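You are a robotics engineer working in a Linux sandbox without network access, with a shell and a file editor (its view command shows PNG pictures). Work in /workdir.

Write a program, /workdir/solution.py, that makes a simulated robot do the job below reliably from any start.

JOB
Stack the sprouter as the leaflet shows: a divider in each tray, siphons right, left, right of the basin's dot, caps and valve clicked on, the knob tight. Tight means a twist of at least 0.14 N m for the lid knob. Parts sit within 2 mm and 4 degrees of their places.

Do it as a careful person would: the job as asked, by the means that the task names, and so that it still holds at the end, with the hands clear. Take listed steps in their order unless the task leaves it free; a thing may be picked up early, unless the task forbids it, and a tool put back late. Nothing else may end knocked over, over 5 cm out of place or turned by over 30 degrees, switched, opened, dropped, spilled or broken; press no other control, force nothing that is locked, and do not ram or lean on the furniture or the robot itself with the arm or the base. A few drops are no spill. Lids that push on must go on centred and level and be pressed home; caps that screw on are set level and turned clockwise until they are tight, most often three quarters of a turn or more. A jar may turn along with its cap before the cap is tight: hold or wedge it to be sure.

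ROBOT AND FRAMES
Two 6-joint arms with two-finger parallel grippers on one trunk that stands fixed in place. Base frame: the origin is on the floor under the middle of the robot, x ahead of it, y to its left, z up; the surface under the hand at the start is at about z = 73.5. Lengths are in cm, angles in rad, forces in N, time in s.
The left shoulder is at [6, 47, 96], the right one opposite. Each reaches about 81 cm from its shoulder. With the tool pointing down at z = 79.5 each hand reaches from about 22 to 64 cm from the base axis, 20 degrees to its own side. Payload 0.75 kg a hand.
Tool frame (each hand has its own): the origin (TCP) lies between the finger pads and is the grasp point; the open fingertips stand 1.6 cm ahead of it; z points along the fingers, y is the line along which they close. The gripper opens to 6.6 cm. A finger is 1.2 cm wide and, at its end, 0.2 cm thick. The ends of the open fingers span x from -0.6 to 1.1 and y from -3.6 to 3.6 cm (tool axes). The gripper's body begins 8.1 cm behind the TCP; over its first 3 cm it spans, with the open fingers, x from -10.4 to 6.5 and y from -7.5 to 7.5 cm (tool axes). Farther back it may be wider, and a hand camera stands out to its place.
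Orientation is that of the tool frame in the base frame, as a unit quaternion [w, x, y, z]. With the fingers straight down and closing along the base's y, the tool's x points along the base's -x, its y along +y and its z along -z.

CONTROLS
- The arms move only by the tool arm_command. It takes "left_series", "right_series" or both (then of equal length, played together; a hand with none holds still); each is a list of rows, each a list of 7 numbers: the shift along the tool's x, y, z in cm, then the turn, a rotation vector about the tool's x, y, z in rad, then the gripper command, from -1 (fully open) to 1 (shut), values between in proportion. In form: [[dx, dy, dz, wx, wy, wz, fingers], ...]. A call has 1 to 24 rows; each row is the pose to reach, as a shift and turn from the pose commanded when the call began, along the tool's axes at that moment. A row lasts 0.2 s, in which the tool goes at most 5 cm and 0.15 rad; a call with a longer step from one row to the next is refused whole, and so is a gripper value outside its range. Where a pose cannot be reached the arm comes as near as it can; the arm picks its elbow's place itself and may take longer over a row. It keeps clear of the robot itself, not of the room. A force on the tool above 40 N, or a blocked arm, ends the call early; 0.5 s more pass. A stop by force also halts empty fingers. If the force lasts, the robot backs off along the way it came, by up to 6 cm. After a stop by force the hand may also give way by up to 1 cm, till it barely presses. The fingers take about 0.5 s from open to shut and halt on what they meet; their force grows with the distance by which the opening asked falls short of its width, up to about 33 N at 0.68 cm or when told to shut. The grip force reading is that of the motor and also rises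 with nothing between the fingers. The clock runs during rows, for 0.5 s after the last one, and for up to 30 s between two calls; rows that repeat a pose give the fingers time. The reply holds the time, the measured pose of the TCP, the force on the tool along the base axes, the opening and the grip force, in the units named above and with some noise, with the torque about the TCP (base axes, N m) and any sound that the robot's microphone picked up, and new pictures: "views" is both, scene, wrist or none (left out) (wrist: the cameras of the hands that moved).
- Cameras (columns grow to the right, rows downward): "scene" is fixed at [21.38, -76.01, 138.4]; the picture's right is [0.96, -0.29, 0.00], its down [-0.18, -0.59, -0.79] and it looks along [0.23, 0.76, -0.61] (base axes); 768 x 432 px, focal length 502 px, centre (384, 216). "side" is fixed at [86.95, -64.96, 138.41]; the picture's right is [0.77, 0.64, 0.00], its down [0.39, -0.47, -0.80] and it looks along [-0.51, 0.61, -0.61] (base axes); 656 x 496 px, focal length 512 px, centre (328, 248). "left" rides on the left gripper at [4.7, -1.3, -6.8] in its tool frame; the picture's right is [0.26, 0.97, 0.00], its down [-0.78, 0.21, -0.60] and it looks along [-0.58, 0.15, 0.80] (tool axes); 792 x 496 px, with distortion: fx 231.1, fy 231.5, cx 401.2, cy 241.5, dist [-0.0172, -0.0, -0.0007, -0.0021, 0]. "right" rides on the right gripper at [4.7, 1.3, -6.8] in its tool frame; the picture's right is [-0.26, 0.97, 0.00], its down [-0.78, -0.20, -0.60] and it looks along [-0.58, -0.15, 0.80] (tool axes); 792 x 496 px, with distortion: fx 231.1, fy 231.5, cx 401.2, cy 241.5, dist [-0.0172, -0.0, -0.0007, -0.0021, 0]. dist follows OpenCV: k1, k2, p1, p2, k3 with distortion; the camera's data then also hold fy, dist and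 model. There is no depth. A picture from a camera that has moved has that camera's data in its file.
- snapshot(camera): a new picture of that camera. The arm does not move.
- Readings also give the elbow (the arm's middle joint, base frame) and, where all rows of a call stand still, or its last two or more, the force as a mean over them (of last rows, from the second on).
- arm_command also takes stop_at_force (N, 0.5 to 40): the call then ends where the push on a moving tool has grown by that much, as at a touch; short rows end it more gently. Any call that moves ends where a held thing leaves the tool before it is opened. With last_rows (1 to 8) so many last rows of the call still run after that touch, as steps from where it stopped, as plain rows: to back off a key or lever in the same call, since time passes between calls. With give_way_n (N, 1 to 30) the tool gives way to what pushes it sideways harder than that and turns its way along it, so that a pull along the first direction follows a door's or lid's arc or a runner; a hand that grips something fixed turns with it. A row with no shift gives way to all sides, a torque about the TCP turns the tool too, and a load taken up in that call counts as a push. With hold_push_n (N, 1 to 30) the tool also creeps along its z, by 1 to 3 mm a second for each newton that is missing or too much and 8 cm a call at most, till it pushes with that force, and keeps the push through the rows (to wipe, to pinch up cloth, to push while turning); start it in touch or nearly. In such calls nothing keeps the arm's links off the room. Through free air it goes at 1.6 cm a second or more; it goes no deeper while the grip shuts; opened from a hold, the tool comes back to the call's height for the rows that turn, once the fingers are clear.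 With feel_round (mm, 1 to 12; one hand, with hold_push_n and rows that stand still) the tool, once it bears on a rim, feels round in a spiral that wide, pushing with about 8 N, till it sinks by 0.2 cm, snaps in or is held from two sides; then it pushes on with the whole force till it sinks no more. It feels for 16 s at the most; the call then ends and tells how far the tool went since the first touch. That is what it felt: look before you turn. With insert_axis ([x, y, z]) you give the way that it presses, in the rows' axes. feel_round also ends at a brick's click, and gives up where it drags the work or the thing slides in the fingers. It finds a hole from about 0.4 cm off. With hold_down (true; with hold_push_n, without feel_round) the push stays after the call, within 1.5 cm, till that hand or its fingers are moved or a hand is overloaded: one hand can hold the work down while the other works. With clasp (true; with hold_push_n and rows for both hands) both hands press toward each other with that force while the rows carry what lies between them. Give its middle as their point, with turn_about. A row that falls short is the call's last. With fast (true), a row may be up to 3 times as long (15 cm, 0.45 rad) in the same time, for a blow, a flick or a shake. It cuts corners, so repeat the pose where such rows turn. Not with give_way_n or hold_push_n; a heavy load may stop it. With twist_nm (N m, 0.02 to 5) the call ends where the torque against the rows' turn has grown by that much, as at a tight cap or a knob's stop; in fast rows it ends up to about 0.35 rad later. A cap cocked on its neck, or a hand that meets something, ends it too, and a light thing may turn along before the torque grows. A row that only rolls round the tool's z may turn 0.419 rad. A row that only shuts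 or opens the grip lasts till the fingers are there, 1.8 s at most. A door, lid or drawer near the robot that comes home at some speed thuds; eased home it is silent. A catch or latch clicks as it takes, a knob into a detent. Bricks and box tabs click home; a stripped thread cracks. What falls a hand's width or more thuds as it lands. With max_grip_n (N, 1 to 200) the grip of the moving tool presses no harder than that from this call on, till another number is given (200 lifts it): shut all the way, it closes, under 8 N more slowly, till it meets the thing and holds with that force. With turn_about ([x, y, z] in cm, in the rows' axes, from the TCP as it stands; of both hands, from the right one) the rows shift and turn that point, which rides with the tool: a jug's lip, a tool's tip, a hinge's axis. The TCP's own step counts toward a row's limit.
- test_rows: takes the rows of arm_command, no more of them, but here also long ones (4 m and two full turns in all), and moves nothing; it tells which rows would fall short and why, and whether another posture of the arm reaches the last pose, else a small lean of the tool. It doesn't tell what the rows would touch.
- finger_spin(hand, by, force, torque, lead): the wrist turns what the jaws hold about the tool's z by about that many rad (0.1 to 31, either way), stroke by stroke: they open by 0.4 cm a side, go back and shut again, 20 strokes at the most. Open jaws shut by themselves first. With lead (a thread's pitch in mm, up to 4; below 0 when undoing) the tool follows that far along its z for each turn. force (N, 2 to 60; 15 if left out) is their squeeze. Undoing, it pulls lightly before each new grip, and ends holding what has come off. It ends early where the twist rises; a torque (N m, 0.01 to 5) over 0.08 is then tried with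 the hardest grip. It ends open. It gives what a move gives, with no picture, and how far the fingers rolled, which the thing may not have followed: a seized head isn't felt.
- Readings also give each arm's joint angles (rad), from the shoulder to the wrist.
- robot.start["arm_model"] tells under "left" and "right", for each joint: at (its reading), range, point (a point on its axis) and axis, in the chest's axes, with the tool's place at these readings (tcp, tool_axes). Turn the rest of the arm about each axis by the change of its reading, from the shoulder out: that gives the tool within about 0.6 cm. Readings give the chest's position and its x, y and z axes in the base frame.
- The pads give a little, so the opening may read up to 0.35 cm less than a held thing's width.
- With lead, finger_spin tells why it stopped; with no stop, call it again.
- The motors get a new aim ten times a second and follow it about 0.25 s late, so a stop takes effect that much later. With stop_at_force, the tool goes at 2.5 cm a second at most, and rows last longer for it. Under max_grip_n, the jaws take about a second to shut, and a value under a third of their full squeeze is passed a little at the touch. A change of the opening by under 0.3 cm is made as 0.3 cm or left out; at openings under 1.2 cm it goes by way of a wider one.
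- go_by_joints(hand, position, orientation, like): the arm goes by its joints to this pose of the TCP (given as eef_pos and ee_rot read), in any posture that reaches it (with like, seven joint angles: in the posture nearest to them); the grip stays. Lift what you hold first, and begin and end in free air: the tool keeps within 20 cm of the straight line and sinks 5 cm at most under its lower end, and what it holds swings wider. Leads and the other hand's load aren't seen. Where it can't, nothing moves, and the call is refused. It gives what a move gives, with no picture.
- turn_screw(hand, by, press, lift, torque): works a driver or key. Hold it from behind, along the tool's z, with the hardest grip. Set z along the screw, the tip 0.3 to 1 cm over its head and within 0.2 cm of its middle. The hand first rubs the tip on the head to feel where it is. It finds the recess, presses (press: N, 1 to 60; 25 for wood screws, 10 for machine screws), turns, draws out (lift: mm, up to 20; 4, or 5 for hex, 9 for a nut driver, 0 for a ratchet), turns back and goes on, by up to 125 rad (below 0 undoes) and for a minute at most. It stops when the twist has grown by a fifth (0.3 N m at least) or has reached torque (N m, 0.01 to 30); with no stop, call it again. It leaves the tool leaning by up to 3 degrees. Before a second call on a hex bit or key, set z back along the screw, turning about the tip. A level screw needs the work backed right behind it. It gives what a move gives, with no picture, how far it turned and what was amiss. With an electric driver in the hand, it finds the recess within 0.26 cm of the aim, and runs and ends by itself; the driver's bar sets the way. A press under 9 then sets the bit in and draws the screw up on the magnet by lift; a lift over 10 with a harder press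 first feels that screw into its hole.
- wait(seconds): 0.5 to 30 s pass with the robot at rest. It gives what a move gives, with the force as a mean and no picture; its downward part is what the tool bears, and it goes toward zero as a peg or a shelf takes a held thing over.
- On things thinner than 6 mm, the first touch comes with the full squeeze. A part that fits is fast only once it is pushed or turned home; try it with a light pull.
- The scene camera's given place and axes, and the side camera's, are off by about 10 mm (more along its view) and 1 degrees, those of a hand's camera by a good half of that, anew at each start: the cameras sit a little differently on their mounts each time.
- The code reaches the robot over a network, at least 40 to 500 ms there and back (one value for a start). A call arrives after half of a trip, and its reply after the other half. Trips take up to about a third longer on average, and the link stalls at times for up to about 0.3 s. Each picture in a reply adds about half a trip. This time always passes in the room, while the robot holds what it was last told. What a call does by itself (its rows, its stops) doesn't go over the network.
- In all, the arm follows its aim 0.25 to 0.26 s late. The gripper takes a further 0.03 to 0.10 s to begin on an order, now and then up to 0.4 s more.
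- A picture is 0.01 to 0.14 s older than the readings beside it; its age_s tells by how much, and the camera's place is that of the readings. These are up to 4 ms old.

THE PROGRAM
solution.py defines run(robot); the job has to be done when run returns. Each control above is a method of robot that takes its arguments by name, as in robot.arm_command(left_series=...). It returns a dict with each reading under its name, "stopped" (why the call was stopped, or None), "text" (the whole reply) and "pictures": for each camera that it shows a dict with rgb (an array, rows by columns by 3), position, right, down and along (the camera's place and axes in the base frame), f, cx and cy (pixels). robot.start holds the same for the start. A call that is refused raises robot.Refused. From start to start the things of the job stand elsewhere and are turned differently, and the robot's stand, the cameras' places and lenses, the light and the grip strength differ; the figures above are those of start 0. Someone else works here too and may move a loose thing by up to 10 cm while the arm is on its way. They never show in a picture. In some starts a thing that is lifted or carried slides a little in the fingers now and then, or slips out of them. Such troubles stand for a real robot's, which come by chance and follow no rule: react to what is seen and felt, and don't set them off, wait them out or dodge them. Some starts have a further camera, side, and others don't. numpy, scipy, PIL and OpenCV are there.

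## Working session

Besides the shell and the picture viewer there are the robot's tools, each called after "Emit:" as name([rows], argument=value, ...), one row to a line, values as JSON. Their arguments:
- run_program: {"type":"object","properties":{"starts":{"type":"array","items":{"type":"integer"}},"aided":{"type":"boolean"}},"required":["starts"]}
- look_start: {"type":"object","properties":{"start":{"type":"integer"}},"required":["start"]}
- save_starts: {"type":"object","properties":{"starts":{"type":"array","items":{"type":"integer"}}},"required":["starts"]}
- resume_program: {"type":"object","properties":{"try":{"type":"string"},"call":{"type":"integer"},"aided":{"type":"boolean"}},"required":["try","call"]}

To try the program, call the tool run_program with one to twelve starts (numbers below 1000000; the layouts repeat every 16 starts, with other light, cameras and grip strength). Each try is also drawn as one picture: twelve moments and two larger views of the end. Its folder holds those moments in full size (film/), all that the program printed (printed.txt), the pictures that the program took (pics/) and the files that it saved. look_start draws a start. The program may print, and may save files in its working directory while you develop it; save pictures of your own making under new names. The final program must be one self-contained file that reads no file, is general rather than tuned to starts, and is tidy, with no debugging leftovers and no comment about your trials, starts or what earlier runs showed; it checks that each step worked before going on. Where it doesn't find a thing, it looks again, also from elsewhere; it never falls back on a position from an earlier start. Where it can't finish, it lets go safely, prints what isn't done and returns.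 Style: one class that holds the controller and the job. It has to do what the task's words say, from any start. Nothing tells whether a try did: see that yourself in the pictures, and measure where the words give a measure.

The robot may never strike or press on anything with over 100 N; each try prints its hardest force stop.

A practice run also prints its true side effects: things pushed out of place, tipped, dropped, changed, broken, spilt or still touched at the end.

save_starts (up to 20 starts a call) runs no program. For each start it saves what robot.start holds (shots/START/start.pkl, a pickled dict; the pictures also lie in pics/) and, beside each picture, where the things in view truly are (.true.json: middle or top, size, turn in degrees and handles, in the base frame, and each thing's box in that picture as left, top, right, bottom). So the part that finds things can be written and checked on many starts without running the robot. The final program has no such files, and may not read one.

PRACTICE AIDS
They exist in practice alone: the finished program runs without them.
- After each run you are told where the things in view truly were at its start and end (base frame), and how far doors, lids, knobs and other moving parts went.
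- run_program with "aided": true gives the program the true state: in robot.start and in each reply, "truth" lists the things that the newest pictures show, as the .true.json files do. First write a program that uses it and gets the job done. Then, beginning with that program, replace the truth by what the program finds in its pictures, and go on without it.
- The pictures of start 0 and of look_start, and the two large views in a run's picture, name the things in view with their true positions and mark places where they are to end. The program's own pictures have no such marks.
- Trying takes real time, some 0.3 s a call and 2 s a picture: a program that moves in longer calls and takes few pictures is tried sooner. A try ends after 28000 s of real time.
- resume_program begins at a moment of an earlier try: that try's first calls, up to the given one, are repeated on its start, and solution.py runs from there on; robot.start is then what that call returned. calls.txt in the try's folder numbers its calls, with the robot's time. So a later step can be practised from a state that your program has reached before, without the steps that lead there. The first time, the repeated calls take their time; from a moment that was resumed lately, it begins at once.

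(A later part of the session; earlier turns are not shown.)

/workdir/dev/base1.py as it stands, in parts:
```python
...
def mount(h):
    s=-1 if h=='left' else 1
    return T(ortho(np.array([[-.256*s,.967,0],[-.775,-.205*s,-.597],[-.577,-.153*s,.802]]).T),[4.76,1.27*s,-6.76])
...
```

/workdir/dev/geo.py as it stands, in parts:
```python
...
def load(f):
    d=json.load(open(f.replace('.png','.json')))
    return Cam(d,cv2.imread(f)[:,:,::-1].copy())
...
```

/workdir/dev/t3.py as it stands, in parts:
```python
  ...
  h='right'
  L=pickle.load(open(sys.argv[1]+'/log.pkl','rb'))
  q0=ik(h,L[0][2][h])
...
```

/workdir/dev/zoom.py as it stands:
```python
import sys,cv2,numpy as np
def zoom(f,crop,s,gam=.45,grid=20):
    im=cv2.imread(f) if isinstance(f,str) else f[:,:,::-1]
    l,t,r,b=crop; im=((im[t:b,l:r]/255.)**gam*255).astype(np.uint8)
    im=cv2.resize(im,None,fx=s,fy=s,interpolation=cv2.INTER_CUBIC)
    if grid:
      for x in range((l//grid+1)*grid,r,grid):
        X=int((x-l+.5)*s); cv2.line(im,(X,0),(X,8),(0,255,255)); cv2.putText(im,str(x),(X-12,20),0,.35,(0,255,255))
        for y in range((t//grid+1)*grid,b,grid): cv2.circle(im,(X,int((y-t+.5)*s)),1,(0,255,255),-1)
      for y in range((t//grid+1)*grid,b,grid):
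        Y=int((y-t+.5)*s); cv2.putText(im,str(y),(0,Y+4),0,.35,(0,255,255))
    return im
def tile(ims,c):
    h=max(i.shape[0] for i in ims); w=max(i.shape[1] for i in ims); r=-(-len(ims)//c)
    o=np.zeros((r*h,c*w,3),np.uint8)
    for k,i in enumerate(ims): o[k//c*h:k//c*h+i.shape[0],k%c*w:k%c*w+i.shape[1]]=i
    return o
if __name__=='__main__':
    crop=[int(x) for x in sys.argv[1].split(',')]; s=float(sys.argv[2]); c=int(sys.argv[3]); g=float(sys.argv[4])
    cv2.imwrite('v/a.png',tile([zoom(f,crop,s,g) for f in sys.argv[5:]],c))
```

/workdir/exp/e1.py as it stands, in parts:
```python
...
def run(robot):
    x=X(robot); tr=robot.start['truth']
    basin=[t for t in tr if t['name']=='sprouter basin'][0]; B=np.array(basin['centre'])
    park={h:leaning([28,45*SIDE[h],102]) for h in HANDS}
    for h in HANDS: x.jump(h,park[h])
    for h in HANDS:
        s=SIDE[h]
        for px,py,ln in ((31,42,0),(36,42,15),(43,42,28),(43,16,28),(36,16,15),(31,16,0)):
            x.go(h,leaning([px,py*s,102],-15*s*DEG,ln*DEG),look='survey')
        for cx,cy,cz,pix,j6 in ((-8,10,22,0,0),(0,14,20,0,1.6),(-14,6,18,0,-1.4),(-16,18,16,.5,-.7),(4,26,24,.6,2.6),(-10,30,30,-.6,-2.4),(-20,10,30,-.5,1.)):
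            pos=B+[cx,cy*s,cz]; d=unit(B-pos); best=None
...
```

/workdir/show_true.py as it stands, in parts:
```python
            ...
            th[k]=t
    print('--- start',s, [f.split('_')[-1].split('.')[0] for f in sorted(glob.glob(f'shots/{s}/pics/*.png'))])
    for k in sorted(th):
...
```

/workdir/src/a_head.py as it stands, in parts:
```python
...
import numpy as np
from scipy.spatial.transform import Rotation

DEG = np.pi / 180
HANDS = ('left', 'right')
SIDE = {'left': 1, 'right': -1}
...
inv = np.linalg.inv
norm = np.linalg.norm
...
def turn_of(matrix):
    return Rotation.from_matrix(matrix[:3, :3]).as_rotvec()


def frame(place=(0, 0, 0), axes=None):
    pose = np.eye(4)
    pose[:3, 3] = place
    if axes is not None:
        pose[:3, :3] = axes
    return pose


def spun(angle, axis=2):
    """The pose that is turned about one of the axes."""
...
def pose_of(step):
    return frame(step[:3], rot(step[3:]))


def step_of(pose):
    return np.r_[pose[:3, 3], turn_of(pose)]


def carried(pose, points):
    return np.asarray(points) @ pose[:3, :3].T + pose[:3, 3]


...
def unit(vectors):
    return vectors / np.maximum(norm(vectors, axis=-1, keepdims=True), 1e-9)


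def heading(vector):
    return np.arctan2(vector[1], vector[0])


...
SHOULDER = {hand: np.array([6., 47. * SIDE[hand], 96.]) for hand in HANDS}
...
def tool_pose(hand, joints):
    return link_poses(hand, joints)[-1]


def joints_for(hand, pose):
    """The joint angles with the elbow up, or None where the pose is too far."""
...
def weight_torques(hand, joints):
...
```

```bash
cd /workdir; sed -i 's/    return Rotation.from_matrix(matrix\[:3, :3\]).as_rotvec()/    return cv2.Rodrigues(matrix[:3, :3])[0][:, 0]/; s/^from scipy.spatial.transform import Rotation/from scipy.optimize import least_squares\nfrom scipy.spatial.transform import Rotation/' src/a_head.py
cat > src/b_shapes.py <<'E'


def square(half, z, corner=.6):
    """The outline of a square with rounded corners."""
    angles = (np.arange(4)[:, None] + np.linspace(0, 1, 5)).ravel() * np.pi / 2
    middles = np.repeat([[1, 1], [-1, 1], [-1, -1], [1, -1]], 5, axis=0) * (half - corner)
    return np.c_[middles + corner * np.c_[np.cos(angles), np.sin(angles)], np.full(20, z)]


def rings(*profile):
    """Points of a round body, from pairs of radius and height."""
    angles = np.arange(32) * np.pi / 16
    return np.vstack([np.c_[r * np.cos(angles), r * np.sin(angles), np.full(32, z)] for r, z in profile])


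def block(xs, ys, zs):
    return np.stack(np.meshgrid(xs, ys, zs, indexing='ij'), -1).reshape(-1, 3).astype(float)


# The parts, each about its middle. An edge is the outline of a convex set of points, with the
# sign of the step in the part's colour from outside to inside.
KINDS = {
    'basin': Record(colour='green', size=(12.6, 12.6, 4.), edges=[(square(6.3, 2., .9), 1), (square(5.5, 1.7, .3), -1)]),
    'tray': Record(colour='white', size=(11.6, 11.6, 3.6), edges=[(square(5.8, 1.8), 1), (square(5.5, 1.7, .3), -1)]),
    'tank': Record(colour='blue', size=(11.6, 11.6, 4.6), edges=[(square(5.8, 2.3), 1), (square(5.5, 2.2, .3), -1)]),
    'lid': Record(colour='green', size=(11.6, 11.6, 3.3), edges=[(square(5.8, -.85), 1)]),
    'divider': Record(colour='green', size=(.3, 10.9, 2.2), edges=[(block([-.15, .15], [-5.45, 5.45], [1.1]), 1)]),
    'cap': Record(colour='red', size=(1.6, 1.6, 2.), edges=[(rings((.8, -1.), (.8, .9), (.7, 1.)), 1)]),
    'valve': Record(colour='yellow', size=(2., 2., 2.8), edges=[(rings((1., -1.4), (1., 1.3), (.9, 1.4)), 1)]),
    'knob': Record(colour='white', size=(3.2, 3.2, 2.8), edges=[(rings((1.53, 1.4)), 1)]),
}

# Pictures are balanced so that the table top has this colour.
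WOOD = np.array([170., 140., 100.])
# How strongly a pixel shows a colour, and whether it has that colour at all.
STRENGTH = {
    'green': lambda r, g, b: 2 * g - r - b,
    'blue': lambda r, g, b: 2 * b - r - g,
    'red': lambda r, g, b: r - g,
    'yellow': lambda r, g, b: .5 * (r + g) - 1.55 * b,
    'white': lambda r, g, b: np.minimum(np.minimum(r, g), b),
    'black': lambda r, g, b: -2.5 * np.minimum((r + g + b) / 3, 130),
}
HAS_COLOUR = {
    'green': lambda r, g, b: g > 1.2 * np.maximum(r, b) + 3,
    'blue': lambda r, g, b: (b > 1.4 * g) & (b > r + 15),
    'red': lambda r, g, b: r > 1.9 * g + 15,
    'yellow': lambda r, g, b: (g > 2.1 * b + 8) & (r > g) & (r < 1.7 * g),
    'white': lambda r, g, b: (abs(r - 1.03 * g) < .1 * g) & (abs(b - .95 * g) < .11 * g) & (g > 60),
    'wood': lambda r, g, b: (r > 1.1 * g) & (r < 1.7 * g) & (b < .83 * g) & (b > .45 * g) & (g > 35),
    'board': lambda r, g, b: (r < .93 * g) & (r > .6 * g) & (b > .97 * g) & (b < 1.3 * g) & (g > 35),
}

# A finger in the tool frame, y counted from its pad: sections of z, x from, x to, y from, y to.
FINGER = ((1.6, -.05, .95, 0, .2), (-2, -1.3, 1.95, .1, 1.7), (-4, -2, 2.55, .2, 2.8), (-6.2, -2.4, 3.6, .3, 3))
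# Its sharp edges, as a start, an end and a direction away from the finger.
FINGER_EDGES = (((.945, .2, 1.58), (1.566, 1.457, -1.42), (0, 1, 0)),
                ((-.035, 0, 1.58), (-1.8, .48, -3.42), (-1, 0, 0)),
                ((.1, 0, 1.58), (.8, 0, 1.58), (0, 0, 1)))
FULL_OPENING = 6.6


def usual_mount(hand):
    """Where a hand's camera sits in its tool frame, before the fingers tell better."""
    s = SIDE[hand]
    axes = np.array([[.256 * s, .967, 0], [-.775, .205 * s, -.597], [-.577, .153 * s, .802]]).T
    return frame((4.76, -1.27 * s, -6.76), Rotation.from_matrix(axes).as_matrix())


def pixels(lens, points):
    """Where points in a camera's frame show in its picture."""
    fx, fy, cx, cy, k1, k2, p1, p2, k3 = lens
    depth = np.maximum(points[..., 2], .2)
    x, y = np.clip(points[..., 0] / depth, -30, 30), np.clip(points[..., 1] / depth, -30, 30)
    r = np.minimum(x * x + y * y, 6)
    gain = 1 + r * (k1 + r * (k2 + r * k3))
    return np.stack([(x * gain + 2 * p1 * x * y + p2 * (r + 2 * x * x)) * fx + cx,
                     (y * gain + 2 * p2 * x * y + p1 * (r + 2 * y * y)) * fy + cy], -1)


def sampled(image, places, border=cv2.BORDER_REPLICATE):
    places = np.asarray(places, np.float32)
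    values = cv2.remap(image, places if places.ndim == 3 else places[None], None, cv2.INTER_LINEAR,
                       borderMode=border)
    return values if places.ndim == 3 else values[0]


def outline(points, count):
    """Samples the outline of a convex set (camera frame): places, and directions along it."""
    flat = (points[:, :2] / np.maximum(points[:, 2:], .2) * 1000).astype(np.float32)
    order = cv2.convexHull(flat, returnPoints=False)[:, 0]
    loop = points[np.r_[order, order[0]]]
    sides = np.diff(loop, axis=0)
    lengths = norm(sides, axis=1)
    ends = np.cumsum(lengths)
    along = (np.arange(count) + .5) / count * ends[-1]
    index = np.searchsorted(ends, along)
    directions = unit(sides)[index]
    return loop[index + 1] - directions * (ends[index] - along)[:, None], directions
E
cat > src/c_see.py <<'E'


class Sprouter:
    def __init__(self, robot):
        self.robot = robot
        self.random = np.random.default_rng(0)
        self.mount = {hand: usual_mount(hand) for hand in HANDS}
        self.errors = {hand: np.zeros(24) for hand in HANDS}
        self.gains = {hand: np.ones(3) for hand in HANDS}
        self.table = 73.5

    # ---- Pictures ----

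    def true_pose(self, hand, read, errors=None, joints=None, torques=None):
        """Where the tool really is when it is read at a pose: stand, joint offsets, sag and hand."""
        stand, offsets, sag, wrist = (self.errors[hand] if errors is None else errors).reshape(4, 6)
        joints = joints_for(hand, read) if joints is None else joints
        torques = weight_torques(hand, joints) if torques is None else torques
        pose = tool_pose(hand, joints + offsets + sag * torques) @ pose_of(wrist)
        return frame(SHOULDER[hand]) @ pose_of(stand) @ frame(-SHOULDER[hand]) @ pose

    def make_view(self, hand, picture, read, opening):
        lens = (picture['f'], picture.get('fy', picture['f']), picture['cx'], picture['cy'],
                *picture.get('dist', [0] * 5))
        view = Record(hand=hand, rgb=picture['rgb'], lens=lens, read=read, opening=opening, sighting=None)
        self.place_view(view)
        return view

    def place_view(self, view):
        """Sets a view's camera pose, and the mask of what the fingers leave clear."""
        view.tool = self.true_pose(view.hand, view.read)
        view.camera = view.tool @ self.mount[view.hand]
        view.layers = {}
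        view.clear = np.zeros(view.rgb.shape[:2], np.uint8)
        view.clear[2:-2, 2:-2] = 1
        sections = [block(s[1:3], np.add(s[3:], view.opening / 2), s[:1]) for s in FINGER]
        for side in (1, -1):
            for near, far in zip(sections, sections[1:]):
                self.cover(view, carried(view.tool, np.vstack([near, far]) * [1, side, 1]))
            self.cover(view, carried(view.tool, block([-9, 3], [.3 * side, 12 * side], [-6.2, -7.2])))

    @staticmethod
    def cover(view, points, margin=3):
        """Marks the outline of these points as hiding what lies behind."""
        places = pixels(view.lens, carried(inv(view.camera), points))
        hull = cv2.convexHull(places.round().astype(np.int32))
        cv2.fillConvexPoly(view.clear, hull, 0)
        cv2.polylines(view.clear, [hull], True, 0, 2 * margin)

    def layer(self, view, colour, mask=False):
        if (colour, mask) not in view.layers:
            image = cv2.GaussianBlur(view.rgb.astype(np.float32), (0, 0), .9 if mask else .6)
            planes = [plane * np.float32(gain) for plane, gain in zip(cv2.split(image), self.gains[view.hand])]
            view.layers[colour, mask] = (HAS_COLOUR if mask else STRENGTH)[colour](*planes).astype(np.float32)
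        return view.layers[colour, mask]

    def balance(self, hand, views):
        """Sets a camera's colour gains from the table top."""
        for _ in range(2):
            wood = np.vstack([view.rgb[(self.layer(view, 'wood', True) * view.clear) > 0][::7] for view in views])
            self.gains[hand] = WOOD / np.median(wood[wood[:, 1] > np.median(wood[:, 1]) * .8], axis=0)
            for view in views:
                view.layers = {}

    # ---- Fitting edges ----

    def probes(self, view, colour, points, directions, signs, pivot, span):
        """Looks across edges (camera frame; outside lies to their left) for steps in a colour.

        Gives the steps' heights at half pixels, and how far each edge shifts with a step of the pivot.
        """
        places = pixels(view.lens, points)
        along = unit(pixels(view.lens, points + .01 * directions) - places)
        outward = np.c_[along[:, 1], -along[:, 0]]
        line = places[:, None] + outward[:, None] * np.arange(-span - 1, span + 1.1, .5)[:, None]
        values = sampled(self.layer(view, colour), line)
        clear = sampled(view.clear, line, cv2.BORDER_CONSTANT)
        steps = (values[:, :-4] + values[:, 1:-3] - values[:, 3:-1] - values[:, 4:]) * signs[:, None] / 2
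        steps = np.maximum(steps, 0) * clear[:, :-4] * clear[:, 4:]
        pull = np.c_[outward, -(outward * points[:, :2]).sum(1) / points[:, 2]] * view.lens[0] / points[:, 2:]
        pull = pull @ pivot[:3, :3]
        shifts = np.c_[pull, np.cross(carried(inv(pivot), points), pull)]
        seen = (clear[:, 2 * span + 2] > 0) & (points[:, 2] > 1.5)
        return steps[seen], shifts[seen]

    def best_step(self, steps, shifts, spread):
        """Searches the range of spread for the step that puts the most edges on steps in colour."""
        middle = steps.shape[1] // 2
        merit = np.pad(steps ** 2 / (steps ** 2 + 150) * (1 + steps / 150), ((0, 0), (1, 1))).astype(np.float32)
        starts = np.arange(len(steps)) * merit.shape[1]
        mean, root = np.zeros(6), np.diag(spread)
        for _ in range(5):
            blur = max(1., .6 * np.median(norm(shifts @ root, axis=1)))
            table = cv2.GaussianBlur(merit, (6 * int(blur) + 1, 1), blur, borderType=cv2.BORDER_CONSTANT) * blur
            tries = mean + self.random.normal(size=(1200, 6)) @ root.T
            index = np.clip((2 * tries @ shifts.T + middle + 1.5).astype(int), 0, merit.shape[1] - 1)
            scores = table.ravel()[index + starts].mean(1) * np.exp(-.01 * ((tries / spread) ** 2).sum(1))
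            best = tries[np.argsort(-scores)[:30]]
            mean, root = best.mean(0), np.linalg.cholesky(1.3 * np.cov(best.T) + np.diag((.02 * spread) ** 2))
        return mean

    @staticmethod
    def settle_step(steps, shifts, spread, moved):
        """Least squares on the nearest steps in colour. Gives the step, its covariance and each edge's merit."""
        middle, rows = steps.shape[1] // 2, np.arange(len(steps))
        offsets = (np.arange(steps.shape[1]) - middle) / 2
        peaks = np.zeros_like(steps)
        peaks[:, 1:-1] = steps[:, 1:-1] * ((steps[:, 1:-1] >= steps[:, :-2]) & (steps[:, 1:-1] > steps[:, 2:]))
        index = np.clip((peaks / (1 + (offsets / 2) ** 2)).argmax(1), 1, steps.shape[1] - 2)
        before, height, after = steps[rows, index - 1], peaks[rows, index], steps[rows, index + 1]
        misses = offsets[index] + np.clip((after - before) / (4 * (2 * height - before - after) + 1e-6), -.3, .3)
        strength = height ** 2 / (height ** 2 + 100)
        step = np.zeros(6)
        for scale in (1.5, 1, .6, .5, .5):
            merit = strength / (1 + ((misses - shifts @ step) / scale) ** 2)
            weights = merit * min(1, 40 / len(steps)) / .3 ** 2
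            information = shifts.T @ (shifts * weights[:, None]) + np.diag(spread ** -2.)
            step = np.linalg.solve(information, shifts.T @ (weights * misses) - moved / spread ** 2)
        return step, inv(information), merit

    def align(self, pose, views, colour, edges_in, spread, axes=None, search=True):
        """Moves a pose, within spread along the axes, till its edges lie on those in the pictures."""
        spread, moved = np.array(spread, float), np.zeros(6)
        axes = np.eye(3) if axes is None else axes
        found = Record(pose=pose, support=0., seen=0., covariance=np.diag(spread ** 2), merit=0.)
        for scope in (1, .3, 0, 0, 0) if search else (0, 0, 0):
            pivot = frame(pose[:3, 3], axes)
            near = min(norm(view.camera[:3, 3] - pose[:3, 3]) for view in views)
            span = int(np.clip(scope * 3 * views[0].lens[0] * (spread[:3].max() + 4 * spread[3:].max()) / near, 4, 60))
            edges = [edges_in(view, inv(view.camera) @ pose) for view in views]
            probes = [self.probes(view, colour, *edge, inv(view.camera) @ pivot, span)
                      for view, edge in zip(views, edges)]
            steps, shifts = (np.vstack(column) for column in zip(*probes))
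            if len(steps) < 8:
                return found
            if scope:
                thin = slice(None, None, 1 + len(steps) // 250)
                step = self.best_step(steps[thin], shifts[thin], spread * scope)
            else:
                step, covariance, merit = self.settle_step(steps, shifts, spread, moved)
            pose, moved = pivot @ pose_of(step) @ inv(pivot) @ pose, moved + step
        return Record(pose=pose, support=merit.mean(), merit=merit.sum(), covariance=covariance,
                      seen=len(steps) / len(edges[0][0]))

    def fit(self, kind, pose, views, spread, **options):
        """Fits a part's edges to the views."""
        shape = KINDS[kind]
        count = 80 if shape.size[1] > 5 else 40

        def edges_in(_, relative):
            loops = [outline(carried(relative, points), count) for points, _ in shape.edges]
            signs = np.repeat([sign for _, sign in shape.edges], count)
            return (*(np.vstack(column) for column in zip(*loops)), signs)

        return self.align(pose, views, shape.colour, edges_in, spread, **options)

    def find_mount(self, hand, views):
        """Finds the camera's place on the hand from the edges of the open fingers."""
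        blend = np.percentile([view.rgb for view in views], 75, axis=0, method='nearest')
        view = Record(hand=hand, rgb=blend, lens=views[0].lens, camera=np.eye(4), layers={},
                      clear=np.ones(blend.shape[:2], np.uint8))
        points, directions, outward = [], [], []
        for side in (1, -1):
            for start, end, away in np.array(FINGER_EDGES) * [1, side, 1]:
                along = np.linspace(.05, .95, 8 + int(6 * norm(end - start)))[:, None]
                points.append(start + along * (end - start) + [0, side * views[0].opening / 2, 0])
                directions.append(unit(end - start) + 0 * along)
                outward.append(away + 0 * along)
        points, directions, outward = np.vstack(points), np.vstack(directions), np.vstack(outward)

        def edges_in(_, relative):
            places, along, away = carried(relative, points), directions @ relative[:3, :3].T, outward @ relative[:3, :3].T
            return places, along * np.sign((np.cross(away, along) * places).sum(1))[:, None], np.ones(len(places))

        spread = [.35, .35, .8, .007, .007, .007]
        fits = [self.align(frame((0, 0, depth)) @ inv(usual_mount(hand)), [view], 'black', edges_in, spread)
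                for depth in (-1, 0, 1)]
        best = max(fits, key=lambda found: found.merit)
        self.mount[hand] = inv(best.pose)
        return best.support
E
cat > dev/off.py <<'E'
import sys,glob,json,pickle,time; sys.path.insert(0,'/workdir/dev')
from zoom import tile,zoom
def src(*names):
    return ''.join(open(f).read() for f in sorted(glob.glob('/workdir/src/*.py')) if not names or f.split('/')[-1][0] in names)
exec(src())
np.set_printoptions(precision=2,suppress=True,linewidth=170)
def pic(f):
    d=json.load(open(f.replace('.png','.json'))); d['rgb']=cv2.imread(f)[:,:,::-1].copy(); return d
def blank():
    class R: start=pickle.load(open('/workdir/shots/0/start.pkl','rb'))
    return Sprouter(R)
def load_run(s,run='007'):
    d=f'/workdir/runs/{run}_start{s}'; V,moves,tr=pickle.load(open(d+'/log.pkl','rb'))
    fs=[f for f in sorted(glob.glob(d+'/pics/*.png')) if '/000_' not in f]
    S=blank(); views=[]
    for (tag,h,read,w),f in zip(V,fs):
        assert h in f; v=S.make_view(h,pic(f),read,w); v.tag=tag; v.file=f; views.append(v)
    return S,views,tr
def overlay(v,items,crop=None,s=2,mask=True,gam=1):
    im=((v.rgb/255.)**gam*255).astype(np.uint8)
    if mask: im[(cv2.morphologyEx(v.clear,cv2.MORPH_GRADIENT,np.ones((2,2)))>0)]=(0,160,255)
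    im=cv2.resize(im,None,fx=s,fy=s,interpolation=cv2.INTER_CUBIC)
    for kind,pose in items:
        for pts,sg in (KINDS[kind].edges if isinstance(kind,str) else [(kind,0)]):
            P=carried(inv(v.camera)@pose,pts)
            for u in pixels(v.lens,outline(P,60)[0] if sg else P):
                cv2.circle(im,(int(((u[0]+.5)*s-.5)*16),int(((u[1]+.5)*s-.5)*16)),14,(255,0,255) if sg>0 else (255,255,0),-1,cv2.LINE_AA,4)
    if crop is not None:
        c=[int(x*s) for x in crop]; im=im[max(0,c[1]):c[3],max(0,c[0]):c[2]]
    return im[:,:,::-1]
NAME={'sprouter basin':'basin','seed tray':'tray','water tank':'tank','sprouter lid':'lid','tray divider':'divider','siphon cap':'cap','drip valve':'valve','lid knob':'knob'}
E
cat > dev/t10.py <<'E'
exec(open('/workdir/dev/off.py').read())
g,xs=pickle.load(open('dev/t6.pkl','rb')); ims=[]
for s in (0,1,2,3,5,6,8,11):
    S,views,tr=load_run(s)
    for h in HANDS:
        vs=[v for v in views if v.hand==h and v.tag=='survey']; t=time.time()
        S.balance(h,vs); sup=S.find_mount(h,vs); x=step_of(inv(usual_mount(h))@S.mount[h])
        print(s,h,S.gains[h],round(sup,2),x[:3],x[3:]/DEG,'|',xs[s,h][3:],xs[s,h][:3]/DEG,round(time.time()-t,1))
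        if s<2: S.place_view(vs[0]); ims.append(overlay(vs[0],[],s=1))
cv2.imwrite('v/a.png',tile(ims,2))
E
python3 dev/t10.py
```

```text
0 left [1.16 1.09 1.06] 0.9 [-0.16  0.18  1.18] [-0.27 -0.19 -0.18] | [-0.16  0.18  1.13] [-0.42 -0.25 -0.27] 0.2
0 right [1.04 1.03 1.02] 0.96 [ 0.14  0.17 -0.05] [ 0.2  -0.03  0.31] | [ 0.14  0.19 -0.11] [ 0.13 -0.02  0.38] 0.1
1 left [0.91 0.94 0.93] 0.83 [-0.25 -0.32 -1.08] [0.31 0.44 0.3 ] | [-0.29 -0.33 -1.16] [0.09 0.61 0.18] 0.1
1 right [0.97 1.   1.  ] 0.92 [-0.46  0.35  0.61] [-0.47 -0.45 -0.06] | [-0.44  0.33  0.56] [-0.74 -0.56 -0.04] 0.1
2 left [0.84 0.88 0.91] 0.86 [0.02 0.29 0.66] [0.59 0.35 0.2 ] | [0.01 0.29 0.61] [0.48 0.34 0.16] 0.1
2 right [0.85 0.9  0.91] 0.83 [-0.31 -0.69  0.24] [0.41 0.04 0.27] | [-0.34 -0.67  0.18] [0.47 0.19 0.25] 0.1
3 left [1.09 1.07 1.05] 0.81 [-0.1   0.09 -0.04] [-0.43  0.5  -0.78] | [-0.11  0.11 -0.13] [-0.62  0.52 -0.82] 0.1
3 right [0.83 0.77 0.72] 0.93 [-0.15 -0.35 -0.04] [0.19 0.02 0.63] | [-0.17 -0.33 -0.11] [0.19 0.16 0.62] 0.1
5 left [1.   0.97 0.92] 0.86 [-0.18  0.29 -0.11] [-0.16  0.69  0.22] | [-0.19  0.29 -0.17] [-0.37  0.76  0.16] 0.1
5 right [0.78 0.75 0.69] 0.9 [ 0.44  0.2  -0.39] [-0.02 -0.23 -0.52] | [ 0.43  0.21 -0.44] [-0.14 -0.14 -0.45] 0.1
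6 left [0.96 0.95 0.93] 0.93 [-0.14  0.02 -0.65] [0.54 0.36 0.  ] | [-0.17  0.02 -0.7 ] [ 0.41  0.52 -0.04] 0.1
6 right [0.9  0.86 0.84] 0.95 [ 0.31  0.09 -0.09] [-0.41 -0.23  0.14] | [ 0.31  0.08 -0.13] [-0.61 -0.2   0.17] 0.1
8 left [0.92 0.87 0.86] 0.93 [0.47 0.37 0.06] [0.32 0.27 0.49] | [0.47 0.37 0.02] [0.18 0.24 0.4 ] 0.1
8 right [0.86 0.79 0.76] 0.94 [-0.14  0.1  -0.98] [-0.2   0.28  0.27] | [-0.15  0.09 -1.03] [-0.37  0.37  0.33] 0.1
11 left [1.16 1.26 1.37] 0.9 [-0.24  0.05  0.67] [-0.21 -0.3   0.62] | [-0.27  0.08  0.62] [-0.15 -0.15  0.59] 0.1
11 right [1.18 1.18 1.16] 0.92 [-0.12  0.31 -0.12] [ 0.33 -0.13  0.03] | [-0.14  0.31 -0.16] [ 0.16 -0.    0.08] 0.1
```

View /workdir/v/a.png

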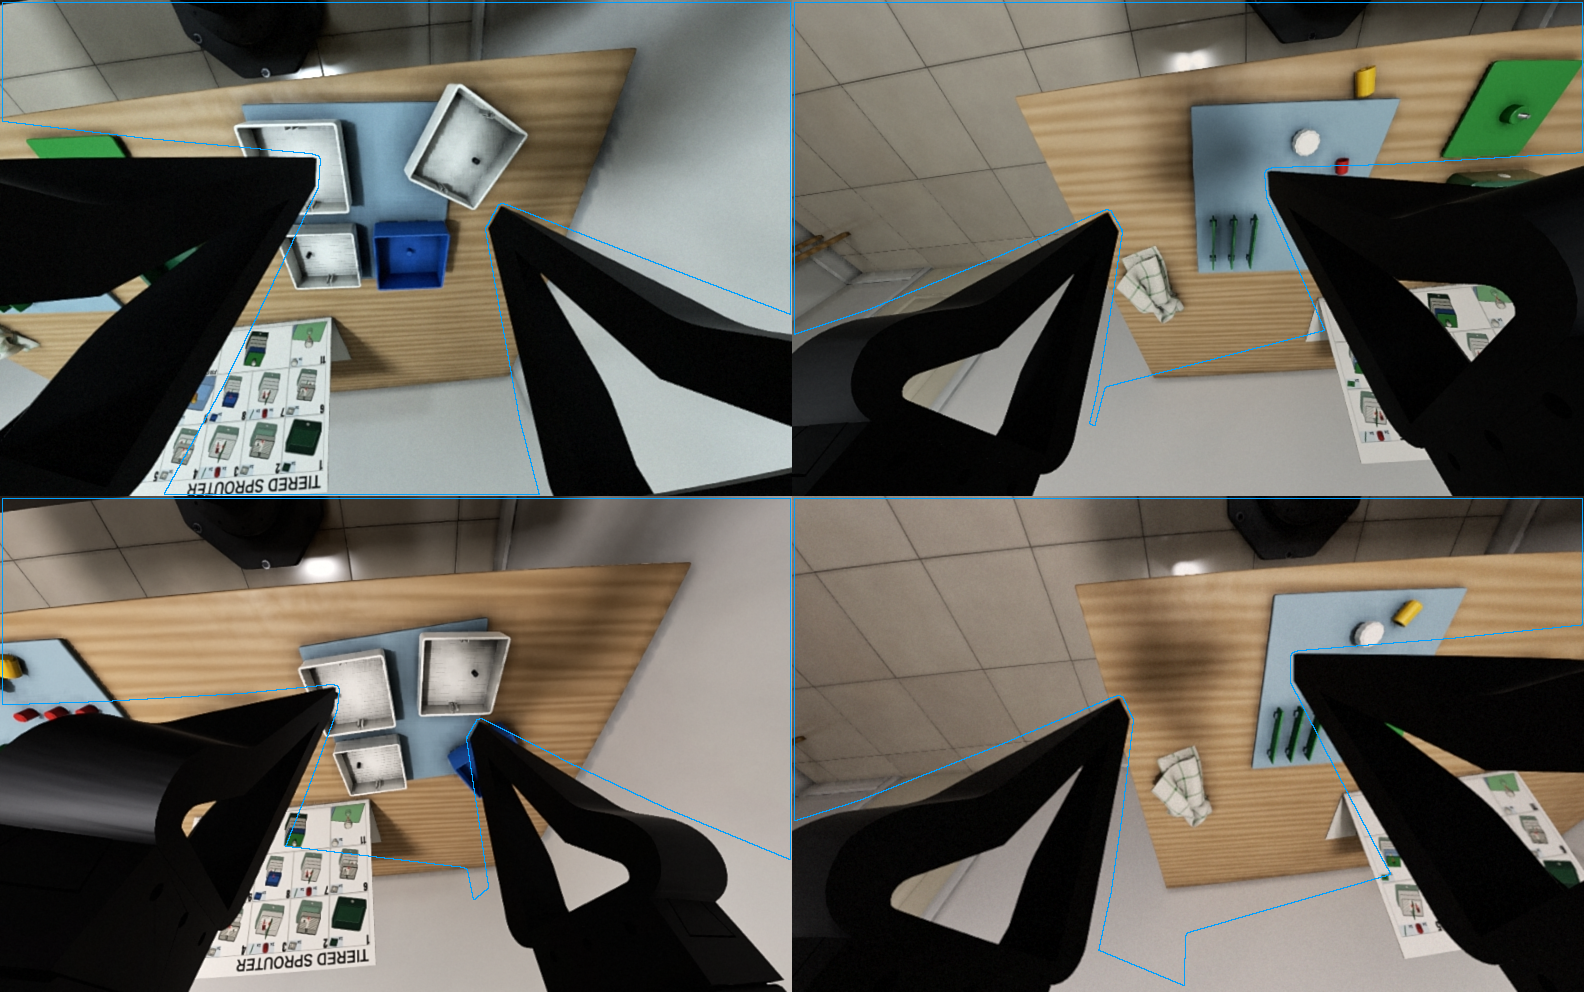

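```bash
cd /workdir; python3 - <<'E'
import re
p='src/c_see.py'; s=open(p).read()
s=s.replace("            self.cover(view, carried(view.tool, block([-9, 3], [.3 * side, 12 * side], [-6.2, -7.2])))\n","")
open(p,'w').write(s)
p='src/b_shapes.py'; s=open(p).read()
s=s.replace("FINGER = ((1.6, -.05, .95, 0, .2), (-2, -1.3, 1.95, .1, 1.7), (-4, -2, 2.55, .2, 2.8), (-6.2, -2.4, 3.6, .3, 3))",
"FINGER = ((1.6, -.05, .95, 0, .2), (-2, -1.3, 1.95, .1, 1.7), (-4, -2, 2.55, .2, 2.8), (-6, -2.4, 3.5, .3, 3),\n          (-7, -2.4, 1, .3, 7))")
s=s.replace("FULL_OPENING = 6.6\n","""FULL_OPENING = 6.6
# The plan of the table: cell size, and the x and y of each cell.
CELL = .4
PLAN = np.stack(np.meshgrid(np.arange(16, 78, CELL), np.arange(-70, 74, CELL), indexing='ij'), -1)
""")
open(p,'w').write(s)
E
cat > src/d_find.py <<'E'

    # ---- Finding things ----

    def plan_of(self, views, colour, height):
        """For each cell of the table's plan: the share of the views with the colour there, and how well it is seen."""
        votes, total = np.zeros((2, *PLAN.shape[:2]), np.float32)
        cells = np.dstack([PLAN, np.full(PLAN.shape[:2], height)]).astype(np.float32)
        for view in views:
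            points = carried(inv(view.camera).astype(np.float32), cells)
            places = pixels(view.lens, points)
            steepness = np.maximum(view.camera[2, 3] - height, 0) / norm(points, axis=2)
            weight = sampled(view.clear, places, cv2.BORDER_CONSTANT) * (points[..., 2] > 3) * steepness ** 4
            votes += weight * sampled(self.layer(view, colour, True), places)
            total += weight
        return votes / (total + 1e-4), total / (total + .02)

    def hints(self, kind, views, height, count):
        """Level poses at which the plan of the table looks most like a part of this kind."""
        shape = KINDS[kind]
        share, seen = self.plan_of(views, shape.colour, height)
        evidence = (2 * share - 1) * seen
        half, large = np.maximum(np.array(shape.size[:2]) / 2, .45), shape.size[1] > 5
        yaws = np.arange(0, 90 if half[0] == half[1] else 180, 8 if large else 180) * DEG
        offsets = np.arange(-24, 25) * CELL
        grid = block(offsets, offsets, [0]).reshape(49, 49, 3)
        scores = []
        for yaw in yaws:
            beyond = (abs(carried(spun(-yaw), grid)[..., :2]) - half).max(2)
            inner, outer = 1. * (beyond < 0), 1. * ((beyond > .3) & (beyond < 1.5))
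            kernel = (inner / inner.sum() - outer / outer.sum()) / 2
            scores.append(cv2.filter2D(evidence, -1, kernel.astype(np.float32), borderType=cv2.BORDER_CONSTANT))
        best, turn = np.max(scores, axis=0), np.argmax(scores, axis=0)
        poses = []
        while len(poses) < count and best.max() > .15:
            cell = np.unravel_index(best.argmax(), best.shape)
            poses.append(frame((*PLAN[cell], height)) @ spun(yaws[turn[cell]]))
            local = (PLAN - PLAN[cell]) @ poses[-1][:2, :2]
            best[(abs(local) < half + .8).all(2)] = 0
        return poses

    def sight(self, view, pose, spread):
        """Measures the basin in one view alone, for the calibration."""
        found = self.fit('basin', pose, [view], spread)
        view.sighting = None
        if found.support > .55 and found.seen > .55:
            covariance = found.covariance + np.diag([.04] * 3 + [.002] * 3) ** 2
            joints = joints_for(view.hand, view.read)
            view.sighting = Record(relative=inv(view.camera) @ found.pose, support=found.support, joints=joints,
                                   torques=weight_torques(view.hand, joints),
                                   weights=np.linalg.cholesky(inv(covariance)).T)
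        return view.sighting

    def adjust_arms(self, views, basin):
        """Finds the arms' errors with which all sightings show one level basin, and gives its pose."""
        usual = np.tile([.4, .4, .4, .008, .008, .008] + [.035] * 6 + [1e-5, .002, .004, .02, .015, .02]
                        + [.08, .08, .08, .003, .003, .003], 2)
        sighted = [view for view in views if view.sighting]

        def basin_at(x):
            return frame(x[48:51]) @ basin @ spun(x[51])

        def misses(x):
            errors, pose, rows = dict(zip(HANDS, x[:48].reshape(2, 24))), basin_at(x), []
            for view in sighted:
                seen = view.sighting
                tool = self.true_pose(view.hand, view.read, errors[view.hand], seen.joints, seen.torques)
                shown = tool @ self.mount[view.hand] @ seen.relative
                miss = seen.weights @ np.r_[shown[:3, 3] - pose[:3, 3], turn_of(shown @ pose.T.clip(-1, 1) * 0 + frame(axes=shown[:3, :3] @ pose[:3, :3].T))]
                rows.append(miss / (1 + miss @ miss / 12) ** .35)
            return np.r_[np.ravel(rows), x[:48] / usual]

        start = np.r_[self.errors['left'], self.errors['right'], np.zeros(4)]
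        result = least_squares(misses, start, x_scale=np.r_[usual, 1, 1, 1, .05], max_nfev=15, ftol=1e-4)
        self.errors = dict(zip(HANDS, result.x[:48].reshape(2, 24)))
        for view in views:
            self.place_view(view)
        self.last_misses = norm(result.fun[:-48].reshape(-1, 6), axis=1)
        return basin_at(result.x)
E
sed -i 's/turn_of(shown @ pose.T.clip(-1, 1) \* 0 + frame(axes=shown\[:3, :3\] @ pose\[:3, :3\].T))/turn_of(shown[:3, :3] @ pose[:3, :3].T)/' src/d_find.py
cat > dev/t11.py <<'E'
exec(open('/workdir/dev/off.py').read())
for s in map(int,sys.argv[1:]):
    S,views,tr=load_run(s); views=[v for v in views if v.tag in('survey','cal')]; t=time.time()
    for h in HANDS:
        vs=[v for v in views if v.hand==h and v.tag=='survey']; S.balance(h,vs); S.find_mount(h,vs)
    for v in views: S.place_view(v)
    sv=[v for v in views if v.tag=='survey']; B=[x for x in tr if x['name']=='sprouter basin'][0]
    H=S.hints('basin',sv,75.5,3); best=None
    for P in H:
        sg=[S.sight(v,P,[1.5,1.5,1,.04,.04,.08]) for v in sv]; sc=sum(x.support-.5 for x in sg if x)
        print('  hint',P[:3,3],round(sc,2),[round(float(x.support),2) if x else 0 for x in sg])
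        if best is None or sc>best[0]: best=(sc,P)
    P=best[1]
    for sp in ([1.5,1.5,1,.04,.04,.08],[.5,.5,.5,.02,.02,.02],[.3,.3,.3,.02,.02,.02]):
        sg=[S.sight(v,P,sp) for v in views]; P=S.adjust_arms(views,P)
        print(s,P[:3,3]-B['centre'],round((heading(P[:3,0])/DEG-B['yaw']+45)%90-45,1),len(S.last_misses),np.round(S.last_misses,1),round(time.time()-t,1))
    print([round(float(x.support),2) if x else 0 for x in sg])
    for h in HANDS: e=S.errors[h].reshape(4,6); print('  ',e[0,:3],e[0,3:]/DEG,e[1]/DEG,e[2]/DEG,e[3,:3],e[3,3:]/DEG)
    pickle.dump((S.mount,S.errors,S.gains,P),open(f'dev/cal{s}.pkl','wb'))
cv2.imwrite('v/a.png',tile([overlay(v,[('basin',v.camera@v.sighting.relative if v.sighting else P)],np.r_[np.clip(pixels(v.lens,carried(inv(v.camera),P[:3,3])),100,692)-100,np.clip(pixels(v.lens,carried(inv(v.camera),P[:3,3])),100,692)+100],1.6) for v in views if v.sighting],5))
E
export OMP_NUM_THREADS=1 OPENBLAS_NUM_THREADS=1; python3 dev/t11.py 1 0
```

```text
  hint [48.4 15.2 75.5] 0 [0, 0, 0, 0, 0, 0, 0, 0, 0, 0, 0, 0]
  hint [50.8 -9.2 75.5] 0 [0, 0, 0, 0, 0, 0, 0, 0, 0, 0, 0, 0]
  hint [74.8  1.6 75.5] 0 [0, 0, 0, 0, 0, 0, 0, 0, 0, 0, 0, 0]
1 [-0.7  0.3  0. ] 4.0 0 [] 1.1
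1 [-0.7  0.3  0. ] 4.0 0 [] 1.4
1 [-0.7  0.3  0. ] 4.0 0 [] 1.7
[0, 0, 0, 0, 0, 0, 0, 0, 0, 0, 0, 0, 0, 0, 0, 0, 0, 0, 0, 0, 0, 0, 0, 0, 0, 0]
   [0. 0. 0.] [0. 0. 0.] [0. 0. 0. 0. 0. 0.] [0. 0. 0. 0. 0. 0.] [0. 0. 0.] [0. 0. 0.]
   [0. 0. 0.] [0. 0. 0.] [0. 0. 0. 0. 0. 0.] [0. 0. 0. 0. 0. 0.] [0. 0. 0.] [0. 0. 0.]
  hint [33.2 -1.2 75.5] 0 [0, 0, 0, 0, 0, 0, 0, 0, 0, 0, 0, 0]
  hint [50.8  3.6 75.5] 0 [0, 0, 0, 0, 0, 0, 0, 0, 0, 0, 0, 0]
  hint [74.4 -6.  75.5] 0 [0, 0, 0, 0, 0, 0, 0, 0, 0, 0, 0, 0]
0 [-16.7  -4.6   0. ] 3.0 0 [] 1.0
0 [-16.7  -4.6   0. ] 3.0 0 [] 1.3
0 [-16.7  -4.6   0. ] 3.0 0 [] 1.5
[0, 0, 0, 0, 0, 0, 0, 0, 0, 0, 0, 0, 0, 0, 0, 0, 0, 0, 0, 0, 0, 0, 0, 0, 0, 0]
   [0. 0. 0.] [0. 0. 0.] [0. 0. 0. 0. 0. 0.] [0. 0. 0. 0. 0. 0.] [0. 0. 0.] [0. 0. 0.]
   [0. 0. 0.] [0. 0. 0.] [0. 0. 0. 0. 0. 0.] [0. 0. 0. 0. 0. 0.] [0. 0. 0.] [0. 0. 0.]Traceback (most recent call last):
  File "/workdir/dev/t11.py", line 20, in <module>
    cv2.imwrite('v/a.png',tile([overlay(v,[('basin',v.camera@v.sighting.relative if v.sighting else P)],np.r_[np.clip(pixels(v.lens,carried(inv(v.camera),P[:3,3])),100,692)-100,np.clip(pixels(v.lens,carried(inv(v.camera),P[:3,3])),100,692)+100],1.6) for v in views if v.sighting],5))
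                          ~~~~^^^^^^^^^^^^^^^^^^^^^^^^^^^^^^^^^^^^^^^^^^^^^^^^^^^^^^^^^^^^^^^^^^^^^^^^^^^^^^^^^^^^^^^^^^^^^^^^^^^^^^^^^^^^^^^^^^^^^^^^^^^^^^^^^^^^^^^^^^^^^^^^^^^^^^^^^^^^^^^^^^^^^^^^^^^^^^^^^^^^^^^^^^^^^^^^^^^^^^^^^^^^^^^^^^^^^^^^^^^^^^^^^^^^^^^^^^^^^^^^^^^^^^^^^^^^
  File "/workdir/dev/zoom.py", line 14, in tile
    h=max(i.shape[0] for i in ims); w=max(i.shape[1] for i in ims); r=-(-len(ims)//c)
ValueError: max() iterable argument is empty
```

View /workdir/v/a.png

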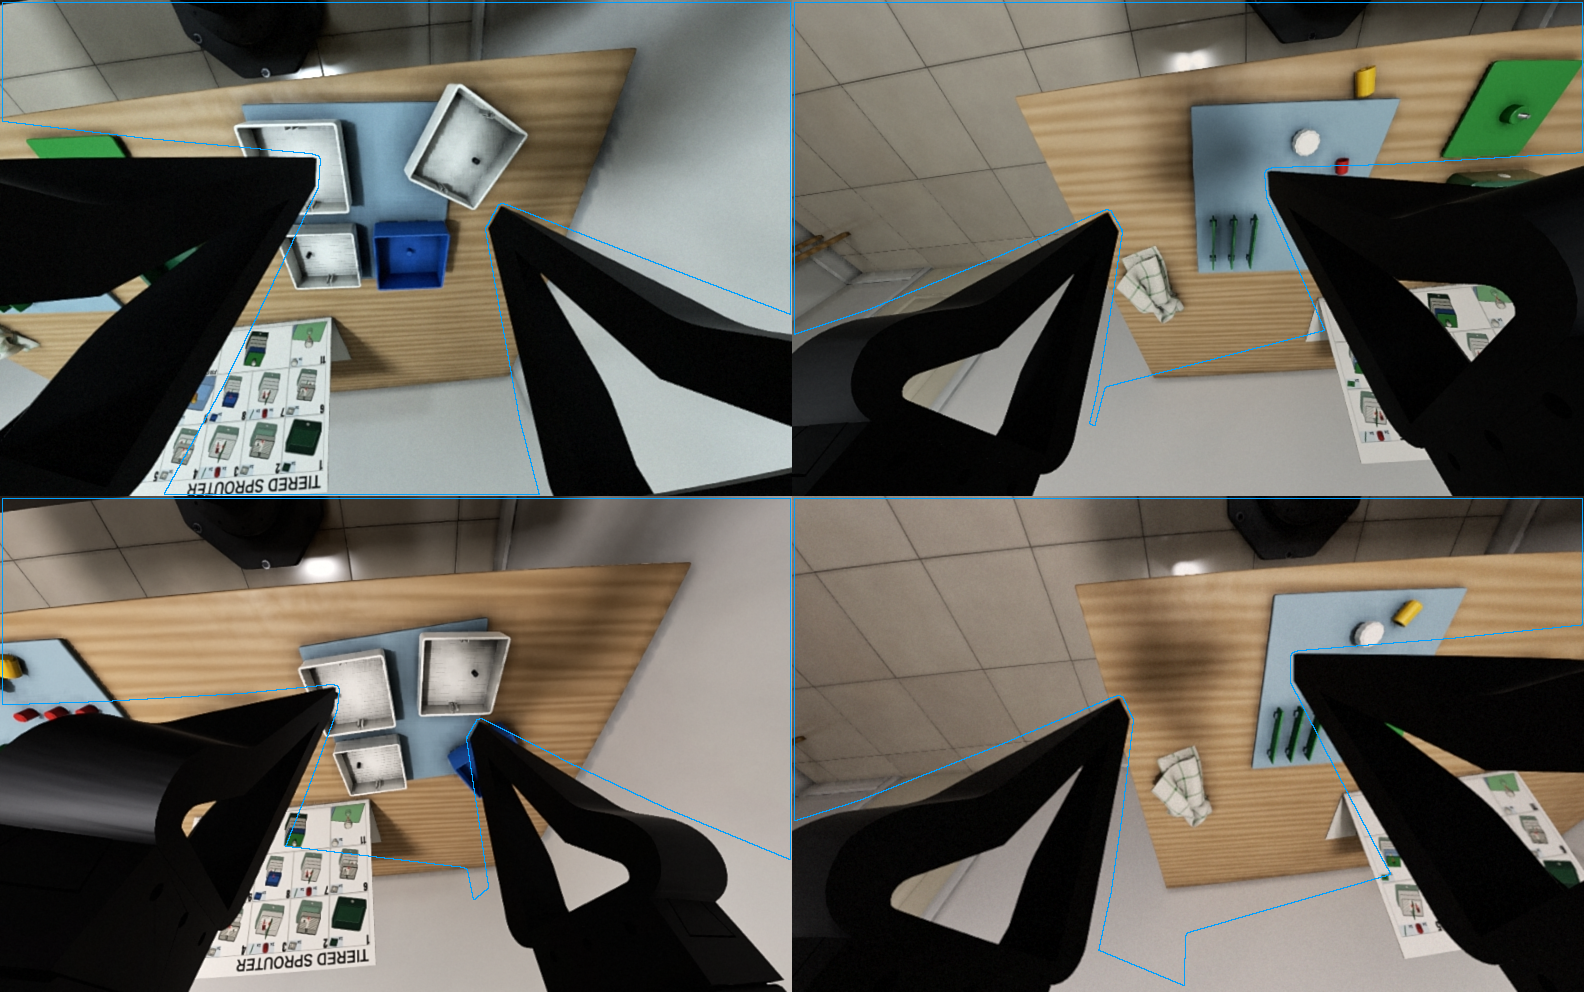

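```bash
cd /workdir; cat > dev/t12.py <<'E'
exec(open('/workdir/dev/off.py').read())
S,views,tr=load_run(0); views=[v for v in views if v.tag in('survey','cal')]
for h in HANDS:
    vs=[v for v in views if v.hand==h and v.tag=='survey']; S.balance(h,vs); S.find_mount(h,vs)
for v in views: S.place_view(v)
P=frame([49.9,3.4,75.5])@spun(-93*DEG); ims=[]
for v in [v for v in views if v.tag=='cal'][::2]:
    f=S.fit('basin',P,[v],[1.5,1.5,1,.04,.04,.08]); print(round(f.support,2),f.seen,step_of(inv(P)@f.pose))
    c=np.clip(pixels(v.lens,carried(inv(v.camera),P[:3,3])),100,692); crop=np.r_[c-100,c+100]
    ims.append(overlay(v,[('basin',f.pose)],crop,2,gam=.6))
    l,t,r,b=crop.astype(int); ims.append(cv2.resize(cv2.cvtColor(np.clip(S.layer(v,'green')[t:b,l:r]*2+30,0,255).astype(np.uint8),cv2.COLOR_GRAY2BGR),None,fx=2,fy=2))
cv2.imwrite('v/a.png',tile(ims[:12],4))
E
python3 dev/t12.py
```

```text
0.32 0.9625 [ 0.63 -0.01  0.28 -0.04 -0.05  0.1 ]
0.19 0.64375 [-1.29  0.14 -0.56  0.03 -0.01  0.13]
0.21 0.75 [ 1.09  0.27  1.46  0.   -0.08  0.1 ]
0.29 1.0 [ 0.54 -0.39  0.06 -0.02 -0.06  0.08]
0.3 0.69375 [-0.06 -1.    0.34  0.04 -0.    0.11]
0.29 1.0 [-0.79 -0.87  0.07  0.03 -0.02  0.1 ]
0.37 1.0 [-0.6  -2.69 -0.37  0.    0.    0.11]
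```

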